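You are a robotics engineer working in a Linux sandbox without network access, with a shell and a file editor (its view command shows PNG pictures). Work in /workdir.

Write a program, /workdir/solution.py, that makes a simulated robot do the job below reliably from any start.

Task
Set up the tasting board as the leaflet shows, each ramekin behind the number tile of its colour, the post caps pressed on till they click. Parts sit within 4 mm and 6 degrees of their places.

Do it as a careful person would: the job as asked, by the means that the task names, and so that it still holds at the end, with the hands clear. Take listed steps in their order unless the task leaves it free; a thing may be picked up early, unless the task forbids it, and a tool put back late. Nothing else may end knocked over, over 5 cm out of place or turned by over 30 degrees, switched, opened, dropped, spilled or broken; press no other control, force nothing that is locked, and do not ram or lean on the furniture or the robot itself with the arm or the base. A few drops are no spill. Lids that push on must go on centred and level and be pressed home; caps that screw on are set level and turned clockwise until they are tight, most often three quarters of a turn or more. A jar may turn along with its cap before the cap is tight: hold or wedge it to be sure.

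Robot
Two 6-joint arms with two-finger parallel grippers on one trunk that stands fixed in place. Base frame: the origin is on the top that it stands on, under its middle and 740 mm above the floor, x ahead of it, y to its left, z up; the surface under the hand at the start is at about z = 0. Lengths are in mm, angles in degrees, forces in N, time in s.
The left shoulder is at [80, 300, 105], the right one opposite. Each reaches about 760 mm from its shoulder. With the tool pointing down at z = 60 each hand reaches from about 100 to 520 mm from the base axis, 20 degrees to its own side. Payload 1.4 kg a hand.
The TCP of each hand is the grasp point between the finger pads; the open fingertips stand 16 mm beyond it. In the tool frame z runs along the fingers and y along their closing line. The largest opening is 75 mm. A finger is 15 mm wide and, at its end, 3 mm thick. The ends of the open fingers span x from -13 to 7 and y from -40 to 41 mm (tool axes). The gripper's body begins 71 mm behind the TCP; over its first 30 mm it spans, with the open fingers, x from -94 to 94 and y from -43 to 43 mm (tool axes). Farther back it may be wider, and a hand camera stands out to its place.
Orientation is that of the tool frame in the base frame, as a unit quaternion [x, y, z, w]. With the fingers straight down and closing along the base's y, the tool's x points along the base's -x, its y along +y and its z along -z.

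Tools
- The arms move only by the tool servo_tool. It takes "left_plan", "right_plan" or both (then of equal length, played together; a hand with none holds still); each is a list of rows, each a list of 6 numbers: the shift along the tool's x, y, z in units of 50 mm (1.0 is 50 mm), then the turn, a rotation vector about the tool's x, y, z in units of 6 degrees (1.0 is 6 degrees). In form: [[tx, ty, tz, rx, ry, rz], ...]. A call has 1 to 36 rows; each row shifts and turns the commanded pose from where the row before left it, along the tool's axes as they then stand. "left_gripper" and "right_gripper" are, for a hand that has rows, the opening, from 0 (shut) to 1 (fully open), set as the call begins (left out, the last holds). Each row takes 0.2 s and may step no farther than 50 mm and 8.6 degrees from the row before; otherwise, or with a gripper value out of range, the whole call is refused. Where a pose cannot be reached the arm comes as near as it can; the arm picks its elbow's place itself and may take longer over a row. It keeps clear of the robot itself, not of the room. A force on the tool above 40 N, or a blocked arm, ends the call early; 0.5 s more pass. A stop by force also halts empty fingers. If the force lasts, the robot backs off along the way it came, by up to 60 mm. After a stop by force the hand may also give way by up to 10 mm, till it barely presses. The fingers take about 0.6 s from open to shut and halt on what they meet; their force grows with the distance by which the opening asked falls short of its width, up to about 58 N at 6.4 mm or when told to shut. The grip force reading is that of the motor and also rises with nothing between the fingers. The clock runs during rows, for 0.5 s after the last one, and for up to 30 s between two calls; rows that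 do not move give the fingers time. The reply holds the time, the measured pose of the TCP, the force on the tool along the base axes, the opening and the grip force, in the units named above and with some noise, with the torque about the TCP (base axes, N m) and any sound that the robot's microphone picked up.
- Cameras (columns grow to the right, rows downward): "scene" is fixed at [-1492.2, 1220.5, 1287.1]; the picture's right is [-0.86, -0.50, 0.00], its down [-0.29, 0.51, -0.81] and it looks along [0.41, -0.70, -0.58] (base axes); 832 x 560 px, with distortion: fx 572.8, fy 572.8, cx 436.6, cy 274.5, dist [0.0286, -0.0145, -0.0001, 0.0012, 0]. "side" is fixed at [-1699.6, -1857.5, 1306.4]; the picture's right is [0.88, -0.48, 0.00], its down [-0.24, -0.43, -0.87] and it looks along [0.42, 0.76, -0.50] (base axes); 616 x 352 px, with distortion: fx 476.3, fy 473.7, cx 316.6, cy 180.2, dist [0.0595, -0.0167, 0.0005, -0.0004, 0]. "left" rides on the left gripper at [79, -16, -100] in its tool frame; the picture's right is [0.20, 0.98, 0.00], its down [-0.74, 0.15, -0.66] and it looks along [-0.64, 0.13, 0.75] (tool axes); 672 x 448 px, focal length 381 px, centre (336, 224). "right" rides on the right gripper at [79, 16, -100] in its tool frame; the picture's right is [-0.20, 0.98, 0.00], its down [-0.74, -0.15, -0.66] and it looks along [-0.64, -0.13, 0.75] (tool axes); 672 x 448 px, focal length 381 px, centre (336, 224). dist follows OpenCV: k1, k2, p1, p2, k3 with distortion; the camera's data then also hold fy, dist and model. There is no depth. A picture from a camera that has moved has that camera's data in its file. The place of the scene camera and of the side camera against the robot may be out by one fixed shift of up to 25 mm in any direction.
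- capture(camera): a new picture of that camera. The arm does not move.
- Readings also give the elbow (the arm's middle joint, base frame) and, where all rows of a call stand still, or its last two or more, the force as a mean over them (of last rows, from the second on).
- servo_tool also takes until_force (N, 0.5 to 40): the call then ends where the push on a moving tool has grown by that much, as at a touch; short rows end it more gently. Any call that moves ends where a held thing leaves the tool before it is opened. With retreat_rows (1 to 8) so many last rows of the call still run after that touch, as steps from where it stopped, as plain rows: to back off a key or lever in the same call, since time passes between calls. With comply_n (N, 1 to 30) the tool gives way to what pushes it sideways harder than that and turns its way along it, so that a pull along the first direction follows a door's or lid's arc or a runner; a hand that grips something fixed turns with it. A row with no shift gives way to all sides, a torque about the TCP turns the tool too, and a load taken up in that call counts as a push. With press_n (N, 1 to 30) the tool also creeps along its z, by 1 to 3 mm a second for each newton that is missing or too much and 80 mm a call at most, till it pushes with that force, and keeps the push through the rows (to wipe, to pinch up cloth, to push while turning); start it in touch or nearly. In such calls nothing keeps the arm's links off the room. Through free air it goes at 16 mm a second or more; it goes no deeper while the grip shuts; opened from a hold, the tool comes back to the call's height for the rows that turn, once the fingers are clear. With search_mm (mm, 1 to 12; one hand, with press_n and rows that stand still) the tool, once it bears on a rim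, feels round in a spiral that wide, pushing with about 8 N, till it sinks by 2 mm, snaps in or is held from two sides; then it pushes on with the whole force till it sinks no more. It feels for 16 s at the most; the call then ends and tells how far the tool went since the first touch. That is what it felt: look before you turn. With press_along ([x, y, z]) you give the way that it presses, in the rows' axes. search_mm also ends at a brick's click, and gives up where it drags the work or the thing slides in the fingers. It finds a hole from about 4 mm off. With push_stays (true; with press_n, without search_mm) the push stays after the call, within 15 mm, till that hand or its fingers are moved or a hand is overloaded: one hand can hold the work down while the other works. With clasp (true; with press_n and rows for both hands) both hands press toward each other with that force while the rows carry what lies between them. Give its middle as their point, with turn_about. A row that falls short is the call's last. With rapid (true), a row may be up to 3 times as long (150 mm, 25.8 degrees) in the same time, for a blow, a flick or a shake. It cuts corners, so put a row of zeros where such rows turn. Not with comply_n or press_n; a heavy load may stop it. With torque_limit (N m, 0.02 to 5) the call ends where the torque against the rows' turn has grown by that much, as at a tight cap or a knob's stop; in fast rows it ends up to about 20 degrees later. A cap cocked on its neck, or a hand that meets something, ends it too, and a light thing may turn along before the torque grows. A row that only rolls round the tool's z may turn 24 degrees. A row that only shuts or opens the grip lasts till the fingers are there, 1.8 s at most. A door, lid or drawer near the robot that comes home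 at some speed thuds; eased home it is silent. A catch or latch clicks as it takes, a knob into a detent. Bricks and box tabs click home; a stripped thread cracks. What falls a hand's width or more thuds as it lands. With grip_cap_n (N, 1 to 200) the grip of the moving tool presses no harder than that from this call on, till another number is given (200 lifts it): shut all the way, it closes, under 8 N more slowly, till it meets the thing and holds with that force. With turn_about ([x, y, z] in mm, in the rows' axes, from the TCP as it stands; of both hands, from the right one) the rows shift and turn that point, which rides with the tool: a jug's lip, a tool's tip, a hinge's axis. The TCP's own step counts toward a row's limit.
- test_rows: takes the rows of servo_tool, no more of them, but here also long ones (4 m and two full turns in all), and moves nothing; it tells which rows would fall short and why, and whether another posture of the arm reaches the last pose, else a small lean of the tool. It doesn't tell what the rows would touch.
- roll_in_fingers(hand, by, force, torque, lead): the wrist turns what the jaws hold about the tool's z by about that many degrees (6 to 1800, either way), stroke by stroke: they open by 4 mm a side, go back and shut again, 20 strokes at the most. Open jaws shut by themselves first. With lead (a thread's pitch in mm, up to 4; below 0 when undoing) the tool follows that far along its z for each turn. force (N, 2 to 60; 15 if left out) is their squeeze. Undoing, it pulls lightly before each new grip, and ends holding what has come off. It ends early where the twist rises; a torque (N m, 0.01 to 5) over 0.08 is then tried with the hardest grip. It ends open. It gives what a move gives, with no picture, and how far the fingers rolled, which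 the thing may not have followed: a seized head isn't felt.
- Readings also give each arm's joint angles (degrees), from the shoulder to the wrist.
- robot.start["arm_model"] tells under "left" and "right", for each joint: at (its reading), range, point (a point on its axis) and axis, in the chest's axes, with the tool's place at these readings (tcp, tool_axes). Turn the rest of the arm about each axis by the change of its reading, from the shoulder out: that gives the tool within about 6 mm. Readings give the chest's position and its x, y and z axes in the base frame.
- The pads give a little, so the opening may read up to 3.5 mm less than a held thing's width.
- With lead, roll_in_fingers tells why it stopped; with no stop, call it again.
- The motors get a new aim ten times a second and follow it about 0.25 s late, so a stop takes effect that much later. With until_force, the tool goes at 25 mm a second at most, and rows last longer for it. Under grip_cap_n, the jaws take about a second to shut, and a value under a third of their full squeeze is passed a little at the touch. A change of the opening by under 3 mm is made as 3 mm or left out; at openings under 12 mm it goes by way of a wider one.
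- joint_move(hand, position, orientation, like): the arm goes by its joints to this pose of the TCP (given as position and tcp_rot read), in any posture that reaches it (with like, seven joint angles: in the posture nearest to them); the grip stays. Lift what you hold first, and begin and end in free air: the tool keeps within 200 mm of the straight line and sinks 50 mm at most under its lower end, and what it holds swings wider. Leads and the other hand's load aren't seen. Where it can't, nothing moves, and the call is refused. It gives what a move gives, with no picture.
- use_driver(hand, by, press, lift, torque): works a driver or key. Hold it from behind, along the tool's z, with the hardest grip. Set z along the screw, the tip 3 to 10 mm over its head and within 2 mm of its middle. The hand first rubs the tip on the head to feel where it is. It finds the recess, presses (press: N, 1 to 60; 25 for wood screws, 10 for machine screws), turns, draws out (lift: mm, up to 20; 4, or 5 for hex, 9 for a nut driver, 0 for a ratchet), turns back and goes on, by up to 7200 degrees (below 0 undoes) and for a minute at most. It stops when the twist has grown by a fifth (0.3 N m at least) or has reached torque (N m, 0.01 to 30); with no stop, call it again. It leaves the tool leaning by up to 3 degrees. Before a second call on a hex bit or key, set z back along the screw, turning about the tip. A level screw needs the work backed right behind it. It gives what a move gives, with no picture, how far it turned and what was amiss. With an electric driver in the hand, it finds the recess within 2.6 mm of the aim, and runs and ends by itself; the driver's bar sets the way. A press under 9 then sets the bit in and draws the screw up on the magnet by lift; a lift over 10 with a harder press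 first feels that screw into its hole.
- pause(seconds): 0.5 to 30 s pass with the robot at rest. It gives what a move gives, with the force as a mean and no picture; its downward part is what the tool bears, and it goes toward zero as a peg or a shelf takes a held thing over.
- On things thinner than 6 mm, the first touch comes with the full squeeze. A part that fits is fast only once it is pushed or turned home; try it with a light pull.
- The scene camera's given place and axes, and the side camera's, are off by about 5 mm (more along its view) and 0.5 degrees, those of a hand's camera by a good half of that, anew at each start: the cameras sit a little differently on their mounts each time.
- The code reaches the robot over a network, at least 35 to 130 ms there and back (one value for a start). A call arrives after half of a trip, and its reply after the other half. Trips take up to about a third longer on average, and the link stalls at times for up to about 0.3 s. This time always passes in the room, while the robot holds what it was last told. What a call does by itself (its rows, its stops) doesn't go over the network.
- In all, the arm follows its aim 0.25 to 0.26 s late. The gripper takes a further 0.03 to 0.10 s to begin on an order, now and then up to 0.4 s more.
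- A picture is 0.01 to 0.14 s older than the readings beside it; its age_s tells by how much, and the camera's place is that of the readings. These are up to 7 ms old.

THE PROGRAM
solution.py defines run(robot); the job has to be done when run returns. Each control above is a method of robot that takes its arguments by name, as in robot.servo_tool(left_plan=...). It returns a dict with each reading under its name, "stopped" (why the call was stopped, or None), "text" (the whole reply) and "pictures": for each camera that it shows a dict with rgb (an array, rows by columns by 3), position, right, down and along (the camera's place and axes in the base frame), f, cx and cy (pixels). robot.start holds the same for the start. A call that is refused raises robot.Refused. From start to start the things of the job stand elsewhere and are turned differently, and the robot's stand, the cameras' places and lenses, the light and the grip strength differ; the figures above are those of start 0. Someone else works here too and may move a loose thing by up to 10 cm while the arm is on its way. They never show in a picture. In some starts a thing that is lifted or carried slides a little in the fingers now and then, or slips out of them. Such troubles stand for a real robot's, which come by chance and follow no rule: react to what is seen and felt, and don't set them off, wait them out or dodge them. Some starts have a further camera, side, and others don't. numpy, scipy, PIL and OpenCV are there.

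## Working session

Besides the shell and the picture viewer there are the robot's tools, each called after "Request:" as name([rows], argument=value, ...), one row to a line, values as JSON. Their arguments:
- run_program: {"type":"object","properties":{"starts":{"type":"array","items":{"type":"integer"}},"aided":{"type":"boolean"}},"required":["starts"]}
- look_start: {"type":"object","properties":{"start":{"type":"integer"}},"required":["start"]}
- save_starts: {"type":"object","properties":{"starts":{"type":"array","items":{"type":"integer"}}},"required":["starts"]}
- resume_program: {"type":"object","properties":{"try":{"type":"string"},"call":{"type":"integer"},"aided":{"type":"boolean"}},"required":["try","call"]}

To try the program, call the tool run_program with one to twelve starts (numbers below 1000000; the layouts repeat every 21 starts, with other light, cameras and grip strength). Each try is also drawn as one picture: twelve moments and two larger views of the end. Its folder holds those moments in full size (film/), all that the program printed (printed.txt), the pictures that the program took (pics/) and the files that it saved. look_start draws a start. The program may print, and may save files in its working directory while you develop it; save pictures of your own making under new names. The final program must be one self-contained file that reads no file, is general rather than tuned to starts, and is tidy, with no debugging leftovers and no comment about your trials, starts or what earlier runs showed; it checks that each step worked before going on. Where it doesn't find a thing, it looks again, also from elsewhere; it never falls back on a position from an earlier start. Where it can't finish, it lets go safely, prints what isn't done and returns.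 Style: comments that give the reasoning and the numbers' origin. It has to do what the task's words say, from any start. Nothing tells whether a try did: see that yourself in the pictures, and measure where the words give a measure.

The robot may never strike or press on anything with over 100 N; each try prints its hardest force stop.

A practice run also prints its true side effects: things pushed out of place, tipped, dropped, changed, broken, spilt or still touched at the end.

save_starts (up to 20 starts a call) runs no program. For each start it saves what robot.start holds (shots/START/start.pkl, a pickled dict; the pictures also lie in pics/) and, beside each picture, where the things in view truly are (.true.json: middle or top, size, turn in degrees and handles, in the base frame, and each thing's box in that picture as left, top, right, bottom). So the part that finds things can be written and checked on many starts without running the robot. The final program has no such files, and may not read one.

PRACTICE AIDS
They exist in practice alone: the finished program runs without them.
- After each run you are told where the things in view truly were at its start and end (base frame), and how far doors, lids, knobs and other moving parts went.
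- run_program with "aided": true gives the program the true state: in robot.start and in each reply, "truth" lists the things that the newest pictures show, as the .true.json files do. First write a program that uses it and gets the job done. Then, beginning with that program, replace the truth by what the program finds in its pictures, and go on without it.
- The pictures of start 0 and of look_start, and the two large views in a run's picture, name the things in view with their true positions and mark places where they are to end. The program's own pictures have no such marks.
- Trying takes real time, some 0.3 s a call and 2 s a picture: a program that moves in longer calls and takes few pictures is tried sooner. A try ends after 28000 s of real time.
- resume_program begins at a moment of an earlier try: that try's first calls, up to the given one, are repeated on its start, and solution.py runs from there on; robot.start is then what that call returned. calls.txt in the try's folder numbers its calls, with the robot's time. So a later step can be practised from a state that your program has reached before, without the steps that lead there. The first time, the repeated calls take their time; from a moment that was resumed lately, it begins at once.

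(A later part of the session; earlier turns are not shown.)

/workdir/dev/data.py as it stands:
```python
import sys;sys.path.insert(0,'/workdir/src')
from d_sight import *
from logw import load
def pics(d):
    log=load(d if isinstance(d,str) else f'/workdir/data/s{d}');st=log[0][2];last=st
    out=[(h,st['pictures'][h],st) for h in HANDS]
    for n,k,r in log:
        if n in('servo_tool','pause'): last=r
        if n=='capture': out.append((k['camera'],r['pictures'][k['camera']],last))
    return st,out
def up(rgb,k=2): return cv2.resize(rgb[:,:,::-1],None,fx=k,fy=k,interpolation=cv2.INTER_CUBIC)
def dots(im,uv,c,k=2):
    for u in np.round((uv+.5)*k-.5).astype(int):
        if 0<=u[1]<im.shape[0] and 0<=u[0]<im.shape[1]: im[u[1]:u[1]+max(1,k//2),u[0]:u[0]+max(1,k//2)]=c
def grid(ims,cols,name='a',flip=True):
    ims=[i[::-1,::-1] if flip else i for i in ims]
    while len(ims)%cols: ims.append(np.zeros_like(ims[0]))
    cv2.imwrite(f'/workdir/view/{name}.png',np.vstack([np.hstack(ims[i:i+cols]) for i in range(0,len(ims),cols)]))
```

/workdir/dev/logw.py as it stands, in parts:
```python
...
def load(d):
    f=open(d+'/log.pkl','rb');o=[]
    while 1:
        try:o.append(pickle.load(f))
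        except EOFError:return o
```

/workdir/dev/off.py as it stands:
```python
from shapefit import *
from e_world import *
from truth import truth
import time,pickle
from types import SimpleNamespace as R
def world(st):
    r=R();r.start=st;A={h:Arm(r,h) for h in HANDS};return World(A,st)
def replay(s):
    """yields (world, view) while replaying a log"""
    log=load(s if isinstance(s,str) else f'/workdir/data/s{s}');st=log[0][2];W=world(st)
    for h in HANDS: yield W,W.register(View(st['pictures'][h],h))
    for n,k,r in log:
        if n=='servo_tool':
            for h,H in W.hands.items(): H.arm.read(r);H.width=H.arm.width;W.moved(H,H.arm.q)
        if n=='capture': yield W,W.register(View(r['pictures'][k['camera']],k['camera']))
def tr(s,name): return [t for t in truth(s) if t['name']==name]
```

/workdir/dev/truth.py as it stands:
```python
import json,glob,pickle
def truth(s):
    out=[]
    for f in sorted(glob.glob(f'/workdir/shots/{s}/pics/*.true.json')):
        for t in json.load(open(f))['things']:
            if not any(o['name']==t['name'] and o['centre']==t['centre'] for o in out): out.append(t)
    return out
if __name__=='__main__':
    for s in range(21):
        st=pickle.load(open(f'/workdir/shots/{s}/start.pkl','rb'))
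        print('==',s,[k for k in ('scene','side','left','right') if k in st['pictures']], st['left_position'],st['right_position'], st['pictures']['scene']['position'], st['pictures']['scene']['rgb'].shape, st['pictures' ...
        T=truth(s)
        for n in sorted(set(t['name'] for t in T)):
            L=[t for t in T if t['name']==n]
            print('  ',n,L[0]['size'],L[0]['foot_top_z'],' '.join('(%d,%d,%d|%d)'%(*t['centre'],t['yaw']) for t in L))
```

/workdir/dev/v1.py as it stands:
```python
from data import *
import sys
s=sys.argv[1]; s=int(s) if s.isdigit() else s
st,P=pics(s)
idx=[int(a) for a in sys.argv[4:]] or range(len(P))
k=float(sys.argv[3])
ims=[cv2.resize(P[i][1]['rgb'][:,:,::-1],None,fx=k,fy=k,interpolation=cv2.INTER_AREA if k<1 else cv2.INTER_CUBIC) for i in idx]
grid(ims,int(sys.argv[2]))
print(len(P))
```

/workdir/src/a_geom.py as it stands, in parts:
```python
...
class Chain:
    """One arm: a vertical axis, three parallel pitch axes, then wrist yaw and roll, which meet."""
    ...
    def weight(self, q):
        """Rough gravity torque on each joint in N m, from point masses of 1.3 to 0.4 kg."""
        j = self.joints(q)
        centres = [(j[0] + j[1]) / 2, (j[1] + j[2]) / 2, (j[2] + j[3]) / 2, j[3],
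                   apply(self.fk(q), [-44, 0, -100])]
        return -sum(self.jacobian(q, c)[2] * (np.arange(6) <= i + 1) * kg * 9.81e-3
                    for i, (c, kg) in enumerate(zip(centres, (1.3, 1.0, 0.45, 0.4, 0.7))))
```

View /workdir/start0/pics/000_scene.png

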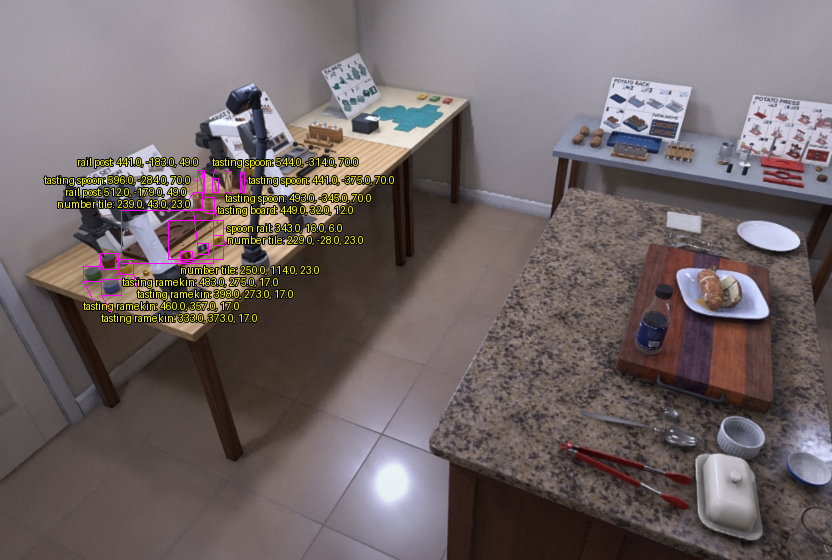

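```bash
cd /workdir/dev; python3 v1.py 0 3 0.75 2 3 4 5 6 7 8 9 10 11 12 13; python3 truth.py | cut -c1-220 | head -40
```

```text
14
== 0 ['scene', 'side', 'left', 'right'] [397.8, 292.0, 114.3] [401.0, -292.7, 121.9] [-1492.2  1220.5  1287.1] (560, 832, 3) (448, 672, 3) 381.0
   number tile [40.0, 6.0, 36.0] [5.0, 41.0] (250,114,23|-98) (229,-28,23|-98) (260,185,23|-98) (239,43,23|-98)
   rail post [20.0, 20.0, 86.0] [6.0, 92.0] (441,-183,49|-87) (512,-179,49|-87)
   spoon rail [344.0, 24.0, 12.0] [0.0, 12.0] (343,16,6|-84)
   tasting board [348.0, 140.0, 24.0] [0.0, 24.0] (449,32,12|-82)
   tasting ramekin [54.0, 54.0, 34.0] [0.0, 34.0] (483,275,17|-99) (398,273,17|-71) (460,357,17|-81) (333,373,17|-88)
   tasting spoon [24.0, 8.0, 131.0] [5.0, 136.0] (441,-375,70|-59) (493,-345,70|-59) (544,-314,70|-59) (596,-284,70|-59)
== 1 ['scene', 'side', 'left', 'right'] [400.2, 291.1, 116.6] [398.8, -292.0, 122.7] [-1638.6  -996.6  1490.9] (560, 832, 3) (448, 672, 3) 381.0
   number tile [40.0, 6.0, 36.0] [5.0, 41.0] (300,62,23|-107) (258,-76,23|-107) (321,131,23|-107) (279,-7,23|-107)
   rail post [20.0, 20.0, 86.0] [6.0, 92.0] (372,-283,49|-123) (432,-322,49|-123)
   spoon rail [344.0, 24.0, 12.0] [0.0, 12.0] (182,125,6|-116)
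   tasting board [348.0, 140.0, 24.0] [0.0, 24.0] (432,-46,12|-102)
   tasting ramekin [54.0, 54.0, 34.0] [0.0, 34.0] (539,176,17|-91) (414,192,17|-101) (585,284,17|-86) (471,301,17|-65)
   tasting spoon [24.0, 8.0, 131.0] [5.0, 136.0] (418,-393,70|-118) (471,-421,70|-118) (524,-448,70|-118) (578,-476,70|-118)
== 2 ['scene', 'side', 'left', 'right'] [399.6, 292.7, 115.9] [399.0, -292.2, 122.6] [-732.7 1420.7 1588.2] (560, 832, 3) (448, 672, 3) 381.0
   number tile [40.0, 6.0, 36.0] [5.0, 41.0] (277,-89,23|-110) (228,-225,23|-110) (301,-21,23|-110) (253,-157,23|-110)
   rail post [20.0, 20.0, 86.0] [6.0, 92.0] (320,-370,49|-94) (392,-374,49|-94)
   spoon rail [344.0, 24.0, 12.0] [0.0, 12.0] (197,84,6|-103)
   tasting board [348.0, 140.0, 24.0] [0.0, 24.0] (428,-105,12|-99)
   tasting ramekin [54.0, 54.0, 34.0] [0.0, 34.0] (502,129,17|-128) (389,138,17|-101) (555,237,17|-104) (451,243,17|-106)
   tasting spoon [24.0, 8.0, 131.0] [5.0, 136.0] (200,-449,70|-93) (259,-452,70|-93) (319,-456,70|-93) (379,-459,70|-93)
== 3 ['scene', 'side', 'left', 'right'] [398.3, 292.4, 114.2] [400.5, -292.6, 121.8] [-1594.4  -572.   1133.7] (560, 832, 3) (448, 672, 3) 381.0
   number tile [40.0, 6.0, 36.0] [5.0, 41.0] (330,118,23|-106) (290,-20,23|-106) (350,187,23|-106) (310,49,23|-106)
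   rail post [20.0, 20.0, 86.0] [6.0, 92.0] (372,-100,49|-104) (442,-117,49|-104)
   spoon rail [344.0, 24.0, 12.0] [0.0, 12.0] (221,81,6|72)
   tasting board [348.0, 140.0, 24.0] [0.0, 24.0] (471,95,12|-100)
   tasting ramekin [54.0, 54.0, 34.0] [0.0, 34.0] (560,329,17|-100) (327,297,17|-133) (684,395,17|-110) (463,431,17|-66)
   tasting spoon [24.0, 8.0, 131.0] [5.0, 136.0] (293,-181,70|-98) (352,-190,70|-98) (412,-198,70|-98) (471,-206,70|-98)
== 4 ['scene', 'side', 'left', 'right'] [187.9, 629.3, 108.2] [399.5, -292.5, 122.3] [ -959.2 -1171.7  1499.8] (560, 832, 3) (448, 672, 3) 381.0
   number tile [40.0, 6.0, 36.0] [5.0, 41.0] (231,251,23|-83) (249,108,23|-83) (222,323,23|-83) (240,180,23|-83)
   rail post [20.0, 20.0, 86.0] [6.0, 92.0] (339,-41,49|-91) (411,-42,49|-91)
   spoon rail [344.0, 24.0, 12.0] [0.0, 12.0] (334,192,6|-97)
   tasting board [348.0, 140.0, 24.0] [0.0, 24.0] (441,168,12|-98)
   tasting ramekin [54.0, 54.0, 34.0] [0.0, 34.0] (504,416,17|-103) (411,420,17|-112) (589,499,17|-107) (438,517,17|-91)
   tasting spoon [24.0, 8.0, 131.0] [5.0, 136.0] (273,-109,70|-128) (320,-147,70|-128) (367,-184,70|-128) (414,-221,70|-128)
== 5 ['scene', 'side', 'left', 'right'] [399.2, 291.3, 113.0] [398.9, -297.6, 126.3] [-1262.6 -1555.2  1151. ] (560, 832, 3) (448, 672, 3) 381.0
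   number tile [40.0, 6.0, 36.0] [5.0, 41.0] (226,-34,23|-107) (247,35,23|-107) (204,-103,23|-107)
   post cap [21.0, 21.0, 18.0] [0.0, 18.0] (260,219,9|-88)
   rail post [20.0, 20.0, 86.0] [6.0, 92.0] (314,-212,49|-128) (371,-256,49|-128)
   spoon rail [344.0, 24.0, 12.0] [0.0, 12.0] (298,21,6|-93)
```

View /workdir/view/a.png

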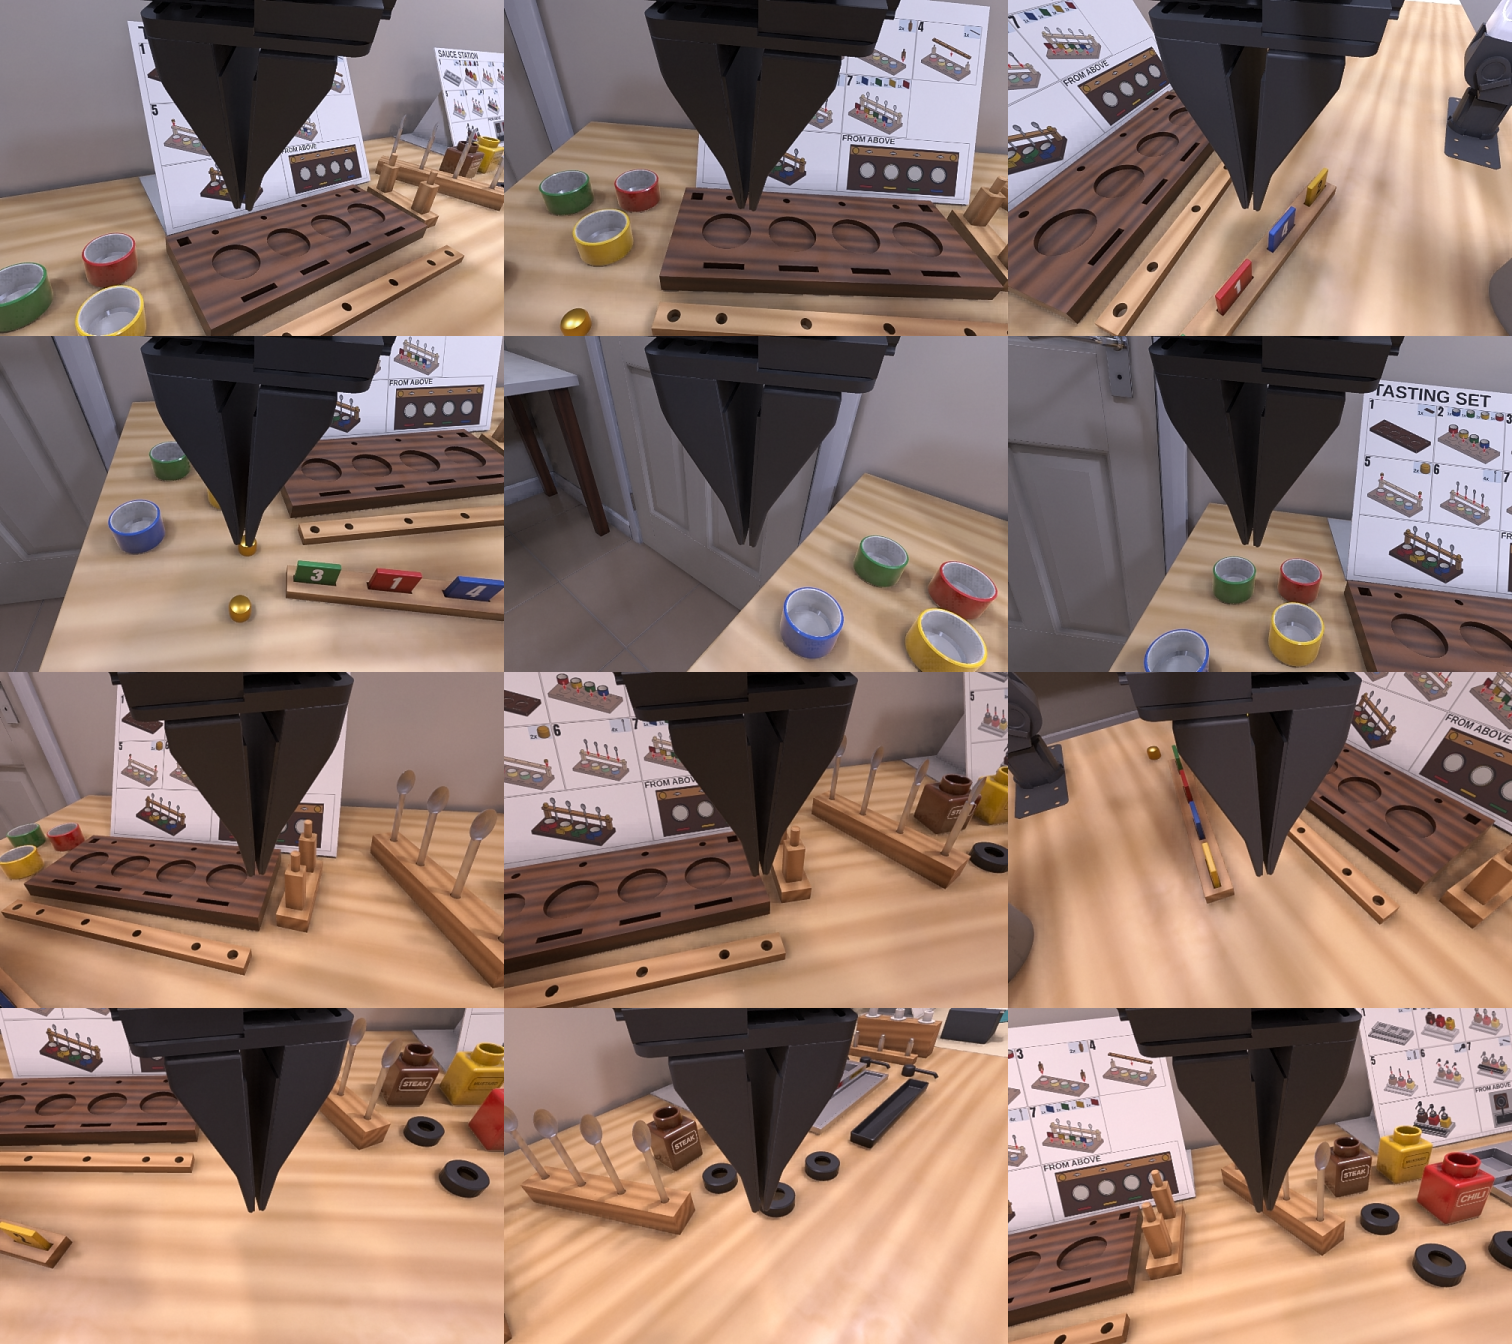

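```bash
cd /workdir/dev; cat > t24.py <<'E'
from off import *
log=load('/workdir/data/s0');st=log[0][2]
c=Chain(st,'left');print(c.base,c.shoulder,c.lengths,c.bend/DEG,c.tip,c.limits/DEG)
for n,k,r in log:
    if n=='note' and k=='mv':
        print(r['h'][0],'dq',((r['want']-r['q0'])/DEG).round(0),'err',((r['q']-r['want'])/DEG).round(2),'lead',((r['aim']-r['q'])/DEG).round(2),c.weight(r['q']).round(1)[1:4])
print([r['text'] for n,k,r in log if n=='servo_tool'][3])
E
python3 t24.py; ls -la --time-style=full-iso /workdir/runs/008_start1{1,2,3,4}/log.pkl /workdir/runs/008_start20/; cat /workdir/runs/008_start20/calls.txt | head -8
```

```text
[ 59.9 300.1   0. ] [ 20.0021819  -0.        104.9      ] [264.05993638 252.20184377  73.97355231] -13.761476517892664 [4.39928040e+01 2.47884397e-02 1.66322134e+02] [[-120.  173.]
 [ -88.  118.]
 [   2.  175.]
 [ -88.   88.]
 [   2.  178.]
 [-118.  118.]]
l dq [ 0. -7. -3.  2.  0.  0.] err [ 0.02  0.71 -0.1   0.51 -0.1  -0.15] lead [ 0.48 -1.71 -0.9   0.69  0.7   0.15] [7.8 5.1 0.2]
l dq [  1. -28.  23.  -3.  -1.   1.] err [-0.12 -0.6  -0.45  0.18  0.24 -0.62] lead [ 0.62 -1.11  1.45 -1.38 -0.84  1.12] [3.8 5.2 0.4]
r dq [-0. -7. -1.  0. -0. -0.] err [-0.28  0.23  0.3   0.02  0.05  0.02] lead [-0.22 -1.23 -1.3   1.18 -0.65 -0.52] [7.9 5.1 0.2]
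r dq [ -0. -28.  24.  -3.   1.  -1.] err [ 0.18 -0.11 -0.44  0.74 -0.28  0.33] lead [-0.4  -1.12  1.44 -1.94  0.88 -0.83] [3.9 5.2 0.4]
l dq [-21.  -1.   1.  -6.   5.  13.] err [-0.03  0.1   0.39 -0.24 -0.24  0.13] lead [-0.47 -1.2   1.06 -1.14  0.84  0.99] [3.9 5.4 0.5]
l dq [-15.  15. -13.   7. -13. -44.] err [ 0.03  0.26  0.18 -0.34  0.37  0.76] lead [-0.51  0.74 -1.08  1.03 -1.22 -1.26] [5.9 5.2 0.3]
l dq [-11.  -6.  11.   4.  10.  57.] err [ 0.23 -0.12 -0.    0.32 -0.03 -0.22] lead [-0.74 -1.08  1.06  0.71  0.87  1.21] [4.8 5.1 0.1]
l dq [ 32. -17.  14.   5.  -2. -27.] err [-0.09 -0.45  0.3  -0.46 -0.36 -0.37] lead [ 0.71 -0.64  0.76  1.17 -0.85 -0.89] [2.3 5.  0.1]
l dq [39.  5. -6. -8. -1. -6.] err [ 0.42  0.08  0.4  -0.19 -0.19  0.38] lead [ 0.29  0.66 -1.49 -0.95 -0.67 -1.27] [3.2 5.2 0.3]
l dq [-21.  -3.  -2.  -5.   3.   9.] err [-0.06  0.39 -0.38  0.43  0.16  0.38] lead [-0.68 -1.02 -1.11 -1.39  0.71  0.83] [2.9 5.3 0.5]
r dq [ 21.  -2.   1.  -6.  -5. -13.] err [ 0.27 -0.28  0.91 -0.62  0.35  0.11] lead [ 0.23 -0.84  0.54 -1.32 -0.95 -0.94] [3.8 5.4 0.5]
r dq [ 15.  15. -14.   7.  13.  43.] err [ 0.16  0.01  0.   -0.16 -0.1  -0.28] lead [ 0.07  0.99 -1.3   1.34  0.98  0.78] [5.8 5.2 0.3]
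r dq [ 11.  -6.  11.   4. -10. -58.] err [ 0.06  0.41 -0.13 -0.04  0.39  0.5 ] lead [ 0.01 -1.25  0.66  1.38 -1.34 -1.43] [4.9 5.1 0.1]
r dq [-32. -17.  14.   5.   2.  27.] err [ 2.51  0.44 -0.59 -0.64 -0.08 -2.07] lead [-2.73 -1.69  1.25  2.02  1.05  2.85] [2.4 5.  0.1]
r dq [-41.   4.  -5.  -8.   1.   8.] err [ 1.83  1.9  -0.68 -1.35 -0.08  2.15] lead [-4.57 -0.91 -0.62  0.03  1.13  0.7 ] [3.5 5.2 0.3]
r dq [ 19.  -5.  -1.  -4.  -2. -11.] err [ 2.4   0.61 -0.62  0.85 -1.02 -1.85] lead [-2.39 -2.29  0.   -0.81 -0.31  0.41] [3.  5.3 0.5]
t: 7.9
left_position: [299.3, 299.2, 197.8]
left_tcp_rot: [-0.004, 0.991, 0.001, 0.137]
left_ft_force: [3.5, -1.2, 4.9]
left_ft_torque: [-0.09, 0.13, 0.01]
left_gripper_width: 2.6
left_finger_force: 0.1
left_joint angles: [0.1, -9.6, 0.0, 95.9, 78.0, 90.1, 0.6]
left_elbow: [36.0, 299.9, 365.1]
right_position: [400.2, -294.5, 162.5]
right_tcp_rot: [0.005, 0.998, 0.011, 0.062]
right_ft_force: [-0.7, 1.1, -3.5]
right_ft_torque: [-0.07, -0.1, -0.08]
right_gripper_width: 75.1
right_finger_force: 0.0
right_joint angles: [0.2, 19.3, 0.0, 72.5, 81.1, 88.8, 0.9]
right_elbow: [167.1, -300.0, 354.1]
right joints allow a turn about the tool's z of: [120.0, -120.0]
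chest position: [-0.1, 0.1, 104.9]
chest axes: [[1.0, 0.0, 0.0], [0.0, 1.0, 0.0], [0.0, 0.0, 1.0]]
-rw-r--r-- 1 agent agent 14758841 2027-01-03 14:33:01.809559192 +0000 /workdir/runs/008_start11/log.pkl
-rw-r--r-- 1 agent agent 14758857 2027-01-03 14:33:00.177559265 +0000 /workdir/runs/008_start12/log.pkl
-rw-r--r-- 1 agent agent 14758835 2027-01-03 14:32:35.985560352 +0000 /workdir/runs/008_start13/log.pkl
-rw-r--r-- 1 agent agent 14758816 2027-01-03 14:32:37.717560274 +0000 /workdir/runs/008_start14/log.pkl

/workdir/runs/008_start20/:
total 15676
drwxr-xr-x  4 agent agent     4096 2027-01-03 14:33:24.121558190 +0000 .
drwxr-xr-x 27 agent agent     4096 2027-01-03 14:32:33.985560442 +0000 ..
-rw-r--r--  1 agent agent      580 1970-01-01 00:00:00.000000000 +0000 calls.txt
drwxr-xr-x  2 agent agent     4096 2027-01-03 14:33:24.109558191 +0000 film
-rw-r--r--  1 agent agent  1264035 1970-01-01 00:00:00.000000000 +0000 film.png
-rw-r--r--  1 agent agent 14758788 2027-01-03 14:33:18.729558432 +0000 log.pkl
drwxr-xr-x  2 agent agent     4096 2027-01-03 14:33:18.716867319 +0000 pics
-rw-r--r--  1 agent agent        0 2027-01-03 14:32:34.300656457 +0000 printed.txt
-rw-r--r--  1 agent agent     1315 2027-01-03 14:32:33.995196466 +0000 solution.py
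1 1.8 s servo_tool
2 4.0 s servo_tool
3 5.9 s servo_tool
4 7.7 s servo_tool
5 9.9 s servo_tool
6 11.8 s servo_tool
7 14.8 s servo_tool
8 14.8 s capture
```

```bash
cd /workdir/dev; cat > t24.py <<'E'
from off import *
import collections
C=collections.Counter()
for s in range(21):
    log=load(f'/workdir/data/s{s}');i=0
    for n,k,r in log:
        if n=='servo_tool':
            i+=1
            ex=[l for l in r['text'].split('\n') if not l.startswith(('t:','left','right','chest'))]
            if ex or r['stopped']: print(s,i,r['stopped'],ex,r['left_joint angles'] if 'left_plan' in k else r['right_joint angles'])
print([ (k,v) for k,v in [r for n,k,r in log if n=='servo_tool'][3].items() if k!='text'])
E
python3 t24.py | cut -c1-420
```

```text
[('stopped', None), ('t', 7.7), ('left_position', [298.5, 299.4, 196.5]), ('left_tcp_rot', [0.001, 0.991, -0.005, 0.134]), ('left_ft_force', [2.4, -1.2, 1.6]), ('left_ft_torque', [-0.13, 0.08, -0.03]), ('left_gripper_width', 3.3), ('left_finger_force', 0.0), ('left_joint angles', [-0.2, -9.6, 0.0, 96.2, 78.0, 89.5, -0.2]), ('left_elbow', [36.1, 299.9, 365.0]), ('right_position', [389.1, -219.7, 162.0]), ('right_tcp_r
```

```bash
cd /workdir/dev; cat > t24.py <<'E'
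from off import *
for s in range(21):
    log=load(f'/workdir/data/s{s}');i=0;out=[]
    for n,k,r in log:
        if n=='note' and k=='mv':
            e=np.abs(r['aim']-r['q']).max()/DEG
            if e>2.5: out.append((r['h'][0],i,round(e,1)))
        if n=='servo_tool':
            i+=1
            if 'reach' in r['text'] or 'short' in r['text'] or 'clear' in r['text']: print(s,i,r['text'])
    print(s,out)
log=load(f'/workdir/data/s0')
L=[(k,r) for n,k,r in log if n=='servo_tool']
print(L[-3][1]['text']);print(np.round(L[-3][0]['right_plan'],2))
print([ (r['want']/DEG).round(1) for n,k,r in log if n=='note'][-3])
E
python3 t24.py | cut -c1-420
```

```text
0 16 t: 44.3
left_position: [290.0, 309.5, 200.2]
left_tcp_rot: [0.006, 0.982, -0.002, 0.187]
left_ft_force: [-0.4, 0.2, -4.9]
left_ft_torque: [0.07, 0.06, 0.14]
left_gripper_width: 2.6
left_finger_force: 0.1
left_joint angles: [-2.8, -16.8, 0.0, 101.6, 73.6, 88.6, -3.2]
left_elbow: [4.1, 296.9, 358.1]
right_position: [203.4, -253.6, 170.8]
right_tcp_rot: [-0.17, 0.985, 0.004, 0.024]
right_ft_force: [3.0, 2.5, 3.0]
right_ft_torque: [0.08, -0.07, 0.1]
right_gripper_width: 2.0
right_finger_force: 0.1
right_joint angles: [18.3, -18.3, 0.0, 108.9, 86.6, 90.0, -1.3]
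right_elbow: [0.1, -319.9, 356.1]
right hand out of reach, approached as far as the arm can: row 15 (row 15: joint 4 at its end (1 is at the shoulder); short by 8.0 mm and 4.0 degrees)
right joints allow a turn about the tool's z of: [30.0, -30.0]
chest position: [-0.1, 0.1, 104.9]
chest axes: [[1.0, 0.0, 0.0], [0.0, 1.0, 0.0], [0.0, 0.0, 1.0]]
0 [('r', 16, np.float64(2.8)), ('r', 17, np.float64(4.6))]
1 []
2 []
3 16 t: 42.5
left_position: [291.7, 309.4, 201.4]
left_tcp_rot: [0.004, 0.981, 0.001, 0.192]
left_ft_force: [0.2, 1.1, -2.9]
left_ft_torque: [0.02, 0.11, 0.11]
left_gripper_width: 2.9
left_finger_force: 0.2
left_joint angles: [-2.5, -16.8, 0.0, 101.4, 73.3, 89.1, -2.7]
left_elbow: [4.1, 297.9, 357.8]
right_position: [203.7, -252.1, 170.7]
right_tcp_rot: [-0.17, 0.985, 0.008, 0.024]
right_ft_force: [2.6, 2.1, 3.2]
right_ft_torque: [0.12, -0.09, 0.05]
right_gripper_width: 2.9
right_finger_force: 0.0
right_joint angles: [18.4, -18.1, 0.0, 108.8, 86.5, 89.6, -1.2]
right_elbow: [1.0, -319.9, 356.0]
right hand out of reach, approached as far as the arm can: row 15 (row 15: joint 4 at its end (1 is at the shoulder); short by 9.0 mm and 4.0 degrees)
right joints allow a turn about the tool's z of: [30.0, -30.0]
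chest position: [-0.0, 0.1, 104.9]
chest axes: [[1.0, 0.0, 0.0], [0.0, 1.0, 0.0], [0.0, 0.0, 1.0]]
3 [('r', 16, np.float64(3.2)), ('r', 17, np.float64(4.7)), ('r', 18, np.float64(2.6))]
4 []
5 []
6 []
7 []
8 []
9 16 t: 42.3
left_position: [291.2, 308.3, 197.6]
left_tcp_rot: [0.002, 0.982, 0.0, 0.188]
left_ft_force: [0.7, 1.1, -2.1]
left_ft_torque: [0.04, 0.14, 0.07]
left_gripper_width: 4.0
left_finger_force: 0.0
left_joint angles: [-2.3, -16.7, 0.0, 102.2, 72.9, 89.1, -2.3]
left_elbow: [3.9, 298.1, 357.9]
right_position: [201.8, -256.8, 169.6]
right_tcp_rot: [-0.151, 0.988, 0.006, 0.02]
right_ft_force: [3.9, 3.1, 4.2]
right_ft_torque: [0.12, -0.12, 0.1]
right_gripper_width: 3.6
right_finger_force: 0.0
right_joint angles: [16.8, -18.5, 0.0, 109.4, 86.7, 89.7, -0.6]
right_elbow: [-1.2, -318.1, 355.1]
right hand out of reach, approached as far as the arm can: row 15 (row 15: joint 4 at its end (1 is at the shoulder); short by 5.0 mm and 2.0 degrees)
right joints allow a turn about the tool's z of: [30.0, -30.0]
chest position: [-0.0, -0.0, 104.8]
chest axes: [[1.0, 0.0, 0.0], [0.0, 1.0, 0.0], [0.0, 0.0, 1.0]]
9 []
10 10 t: 25.5
left_position: [202.4, 258.1, 169.8]
left_tcp_rot: [0.144, 0.989, -0.005, 0.022]
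left_ft_force: [3.5, -2.0, 3.2]
left_ft_torque: [-0.12, -0.09, -0.07]
left_gripper_width: 4.2
left_finger_force: 0.1
left_joint angles: [16.2, -18.6, 0.0, 109.4, 86.6, 89.8, -0.2]
left_elbow: [-2.1, 318.1, 355.0]
left hand out of reach, approached as far as the arm can: row 15 (row 15: joint 4 at its end (1 is at the shoulder); short by 4.0 mm and 2.0 degrees)
right_position: [298.8, -299.1, 196.1]
right_tcp_rot: [0.002, 0.991, 0.003, 0.132]
right_ft_force: [5.0, 1.8, 5.2]
right_ft_torque: [0.08, 0.15, -0.06]
right_gripper_width: 3.8
right_finger_force: 0.1
right_joint angles: [-0.1, -9.3, 0.0, 96.0, 78.1, 89.6, 0.2]
right_elbow: [37.0, -300.0, 365.9]
left joints allow a turn about the tool's z of: [30.0, -30.0]
chest position: [0.2, -0.0, 104.9]
chest axes: [[1.0, 0.0, 0.0], [0.0, 1.0, 0.0], [0.0, 0.0, 1.0]]
10 16 t: 44.4
left_position: [290.4, 303.5, 200.8]
left_tcp_rot: [0.021, 0.982, -0.004, 0.187]
left_ft_force: [0.4, 1.6, -3.2]
left_ft_torque: [0.08, 0.11, 0.12]
left_gripper_width: 4.2
left_finger_force: 0.0
left_joint angles: [-1.2, -16.6, 0.0, 101.3, 73.7, 88.7, -3.5]
left_elbow: [3.8, 299.2, 358.0]
right_position: [203.7, -252.5, 170.8]
right_tcp_rot: [-0.168, 0.985, 0.003, 0.021]
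right_ft_force: [3.9, 1.4, 3.2]
right_ft_torque: [0.11, -0.06, 0.09]
right_gripper_width: 3.8
right_finger_force: 0.0
right_joint angles: [18.6, -17.9, 0.0, 108.8, 86.6, 90.1, -0.8]
right_elbow: [2.2, -320.1, 356.2]
right hand out of reach, approached as far as the arm can: row 15 (row 15: joint 4 at its end (1 is at the shoulder); short by 9.0 mm and 4.0 degrees)
right joints allow a turn about the tool's z of: [30.0, -30.0]
chest position: [0.2, -0.0, 104.9]
chest axes: [[1.0, 0.0, 0.0], [0.0, 1.0, 0.0], [0.0, 0.0, 1.0]]
10 [('l', 11, np.float64(2.6)), ('r', 16, np.float64(3.2)), ('r', 17, np.float64(4.4)), ('r', 18, np.float64(2.9))]
11 []
12 []
13 []
14 []
15 []
16 []
17 []
18 []
19 []
20 []
t: 44.3
left_position: [290.0, 309.5, 200.2]
left_tcp_rot: [0.006, 0.982, -0.002, 0.187]
left_ft_force: [-0.4, 0.2, -4.9]
left_ft_torque: [0.07, 0.06, 0.14]
left_gripper_width: 2.6
left_finger_force: 0.1
left_joint angles: [-2.8, -16.8, 0.0, 101.6, 73.6, 88.6, -3.2]
left_elbow: [4.1, 296.9, 358.1]
right_position: [203.4, -253.6, 170.8]
right_tcp_rot: [-0.17, 0.985, 0.004, 0.024]
right_ft_force: [3.0, 2.5, 3.0]
right_ft_torque: [0.08, -0.07, 0.1]
right_gripper_width: 2.0
right_finger_force: 0.1
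right_joint angles: [18.3, -18.3, 0.0, 108.9, 86.6, 90.0, -1.3]
right_elbow: [0.1, -319.9, 356.1]
right hand out of reach, approached as far as the arm can: row 15 (row 15: joint 4 at its end (1 is at the shoulder); short by 8.0 mm and 4.0 degrees)
right joints allow a turn about the tool's z of: [30.0, -30.0]
chest position: [-0.1, 0.1, 104.9]
chest axes: [[1.0, 0.0, 0.0], [0.0, 1.0, 0.0], [0.0, 0.0, 1.0]]
[[ 0.06 -0.08 -0.02  0.28  0.14  0.33]
 [ 0.22 -0.09 -0.03  0.07  0.05  0.75]
 [ 0.21 -0.09 -0.03  0.07  0.05  0.75]
 [ 0.2  -0.08 -0.02  0.03  0.04  0.71]
 [ 0.19 -0.08 -0.02  0.03  0.04  0.71]
 [ 0.19 -0.08 -0.01  0.03  0.04  0.71]
 [ 0.18 -0.09 -0.01  0.03  0.03  0.71]
 [ 0.17 -0.09 -0.01  0.03  0.03  0.71]
 [ 0.17 -0.09 -0.    0.03  0.03  0.71]
 [ 0.16 -0.09 -0.    0.03  0.03  0.71]
 [ 0.15 -0.09  0.    0.03  0.03  0.71]
 [ 0.15 -0.09  0.01  0.03  0.03  0.71]
 [ 0.14 -0.09  0.01  0.03  0.03  0.71]
 [ 0.14 -0.09  0.01  0.03  0.03  0.71]
 [ 0.13 -0.09  0.02  0.03  0.03  0.71]
 [ 0.    0.    0.    0.    0.    0.  ]]
[ 15.7 -18.7 109.5  87.2  90.    0.7]
```

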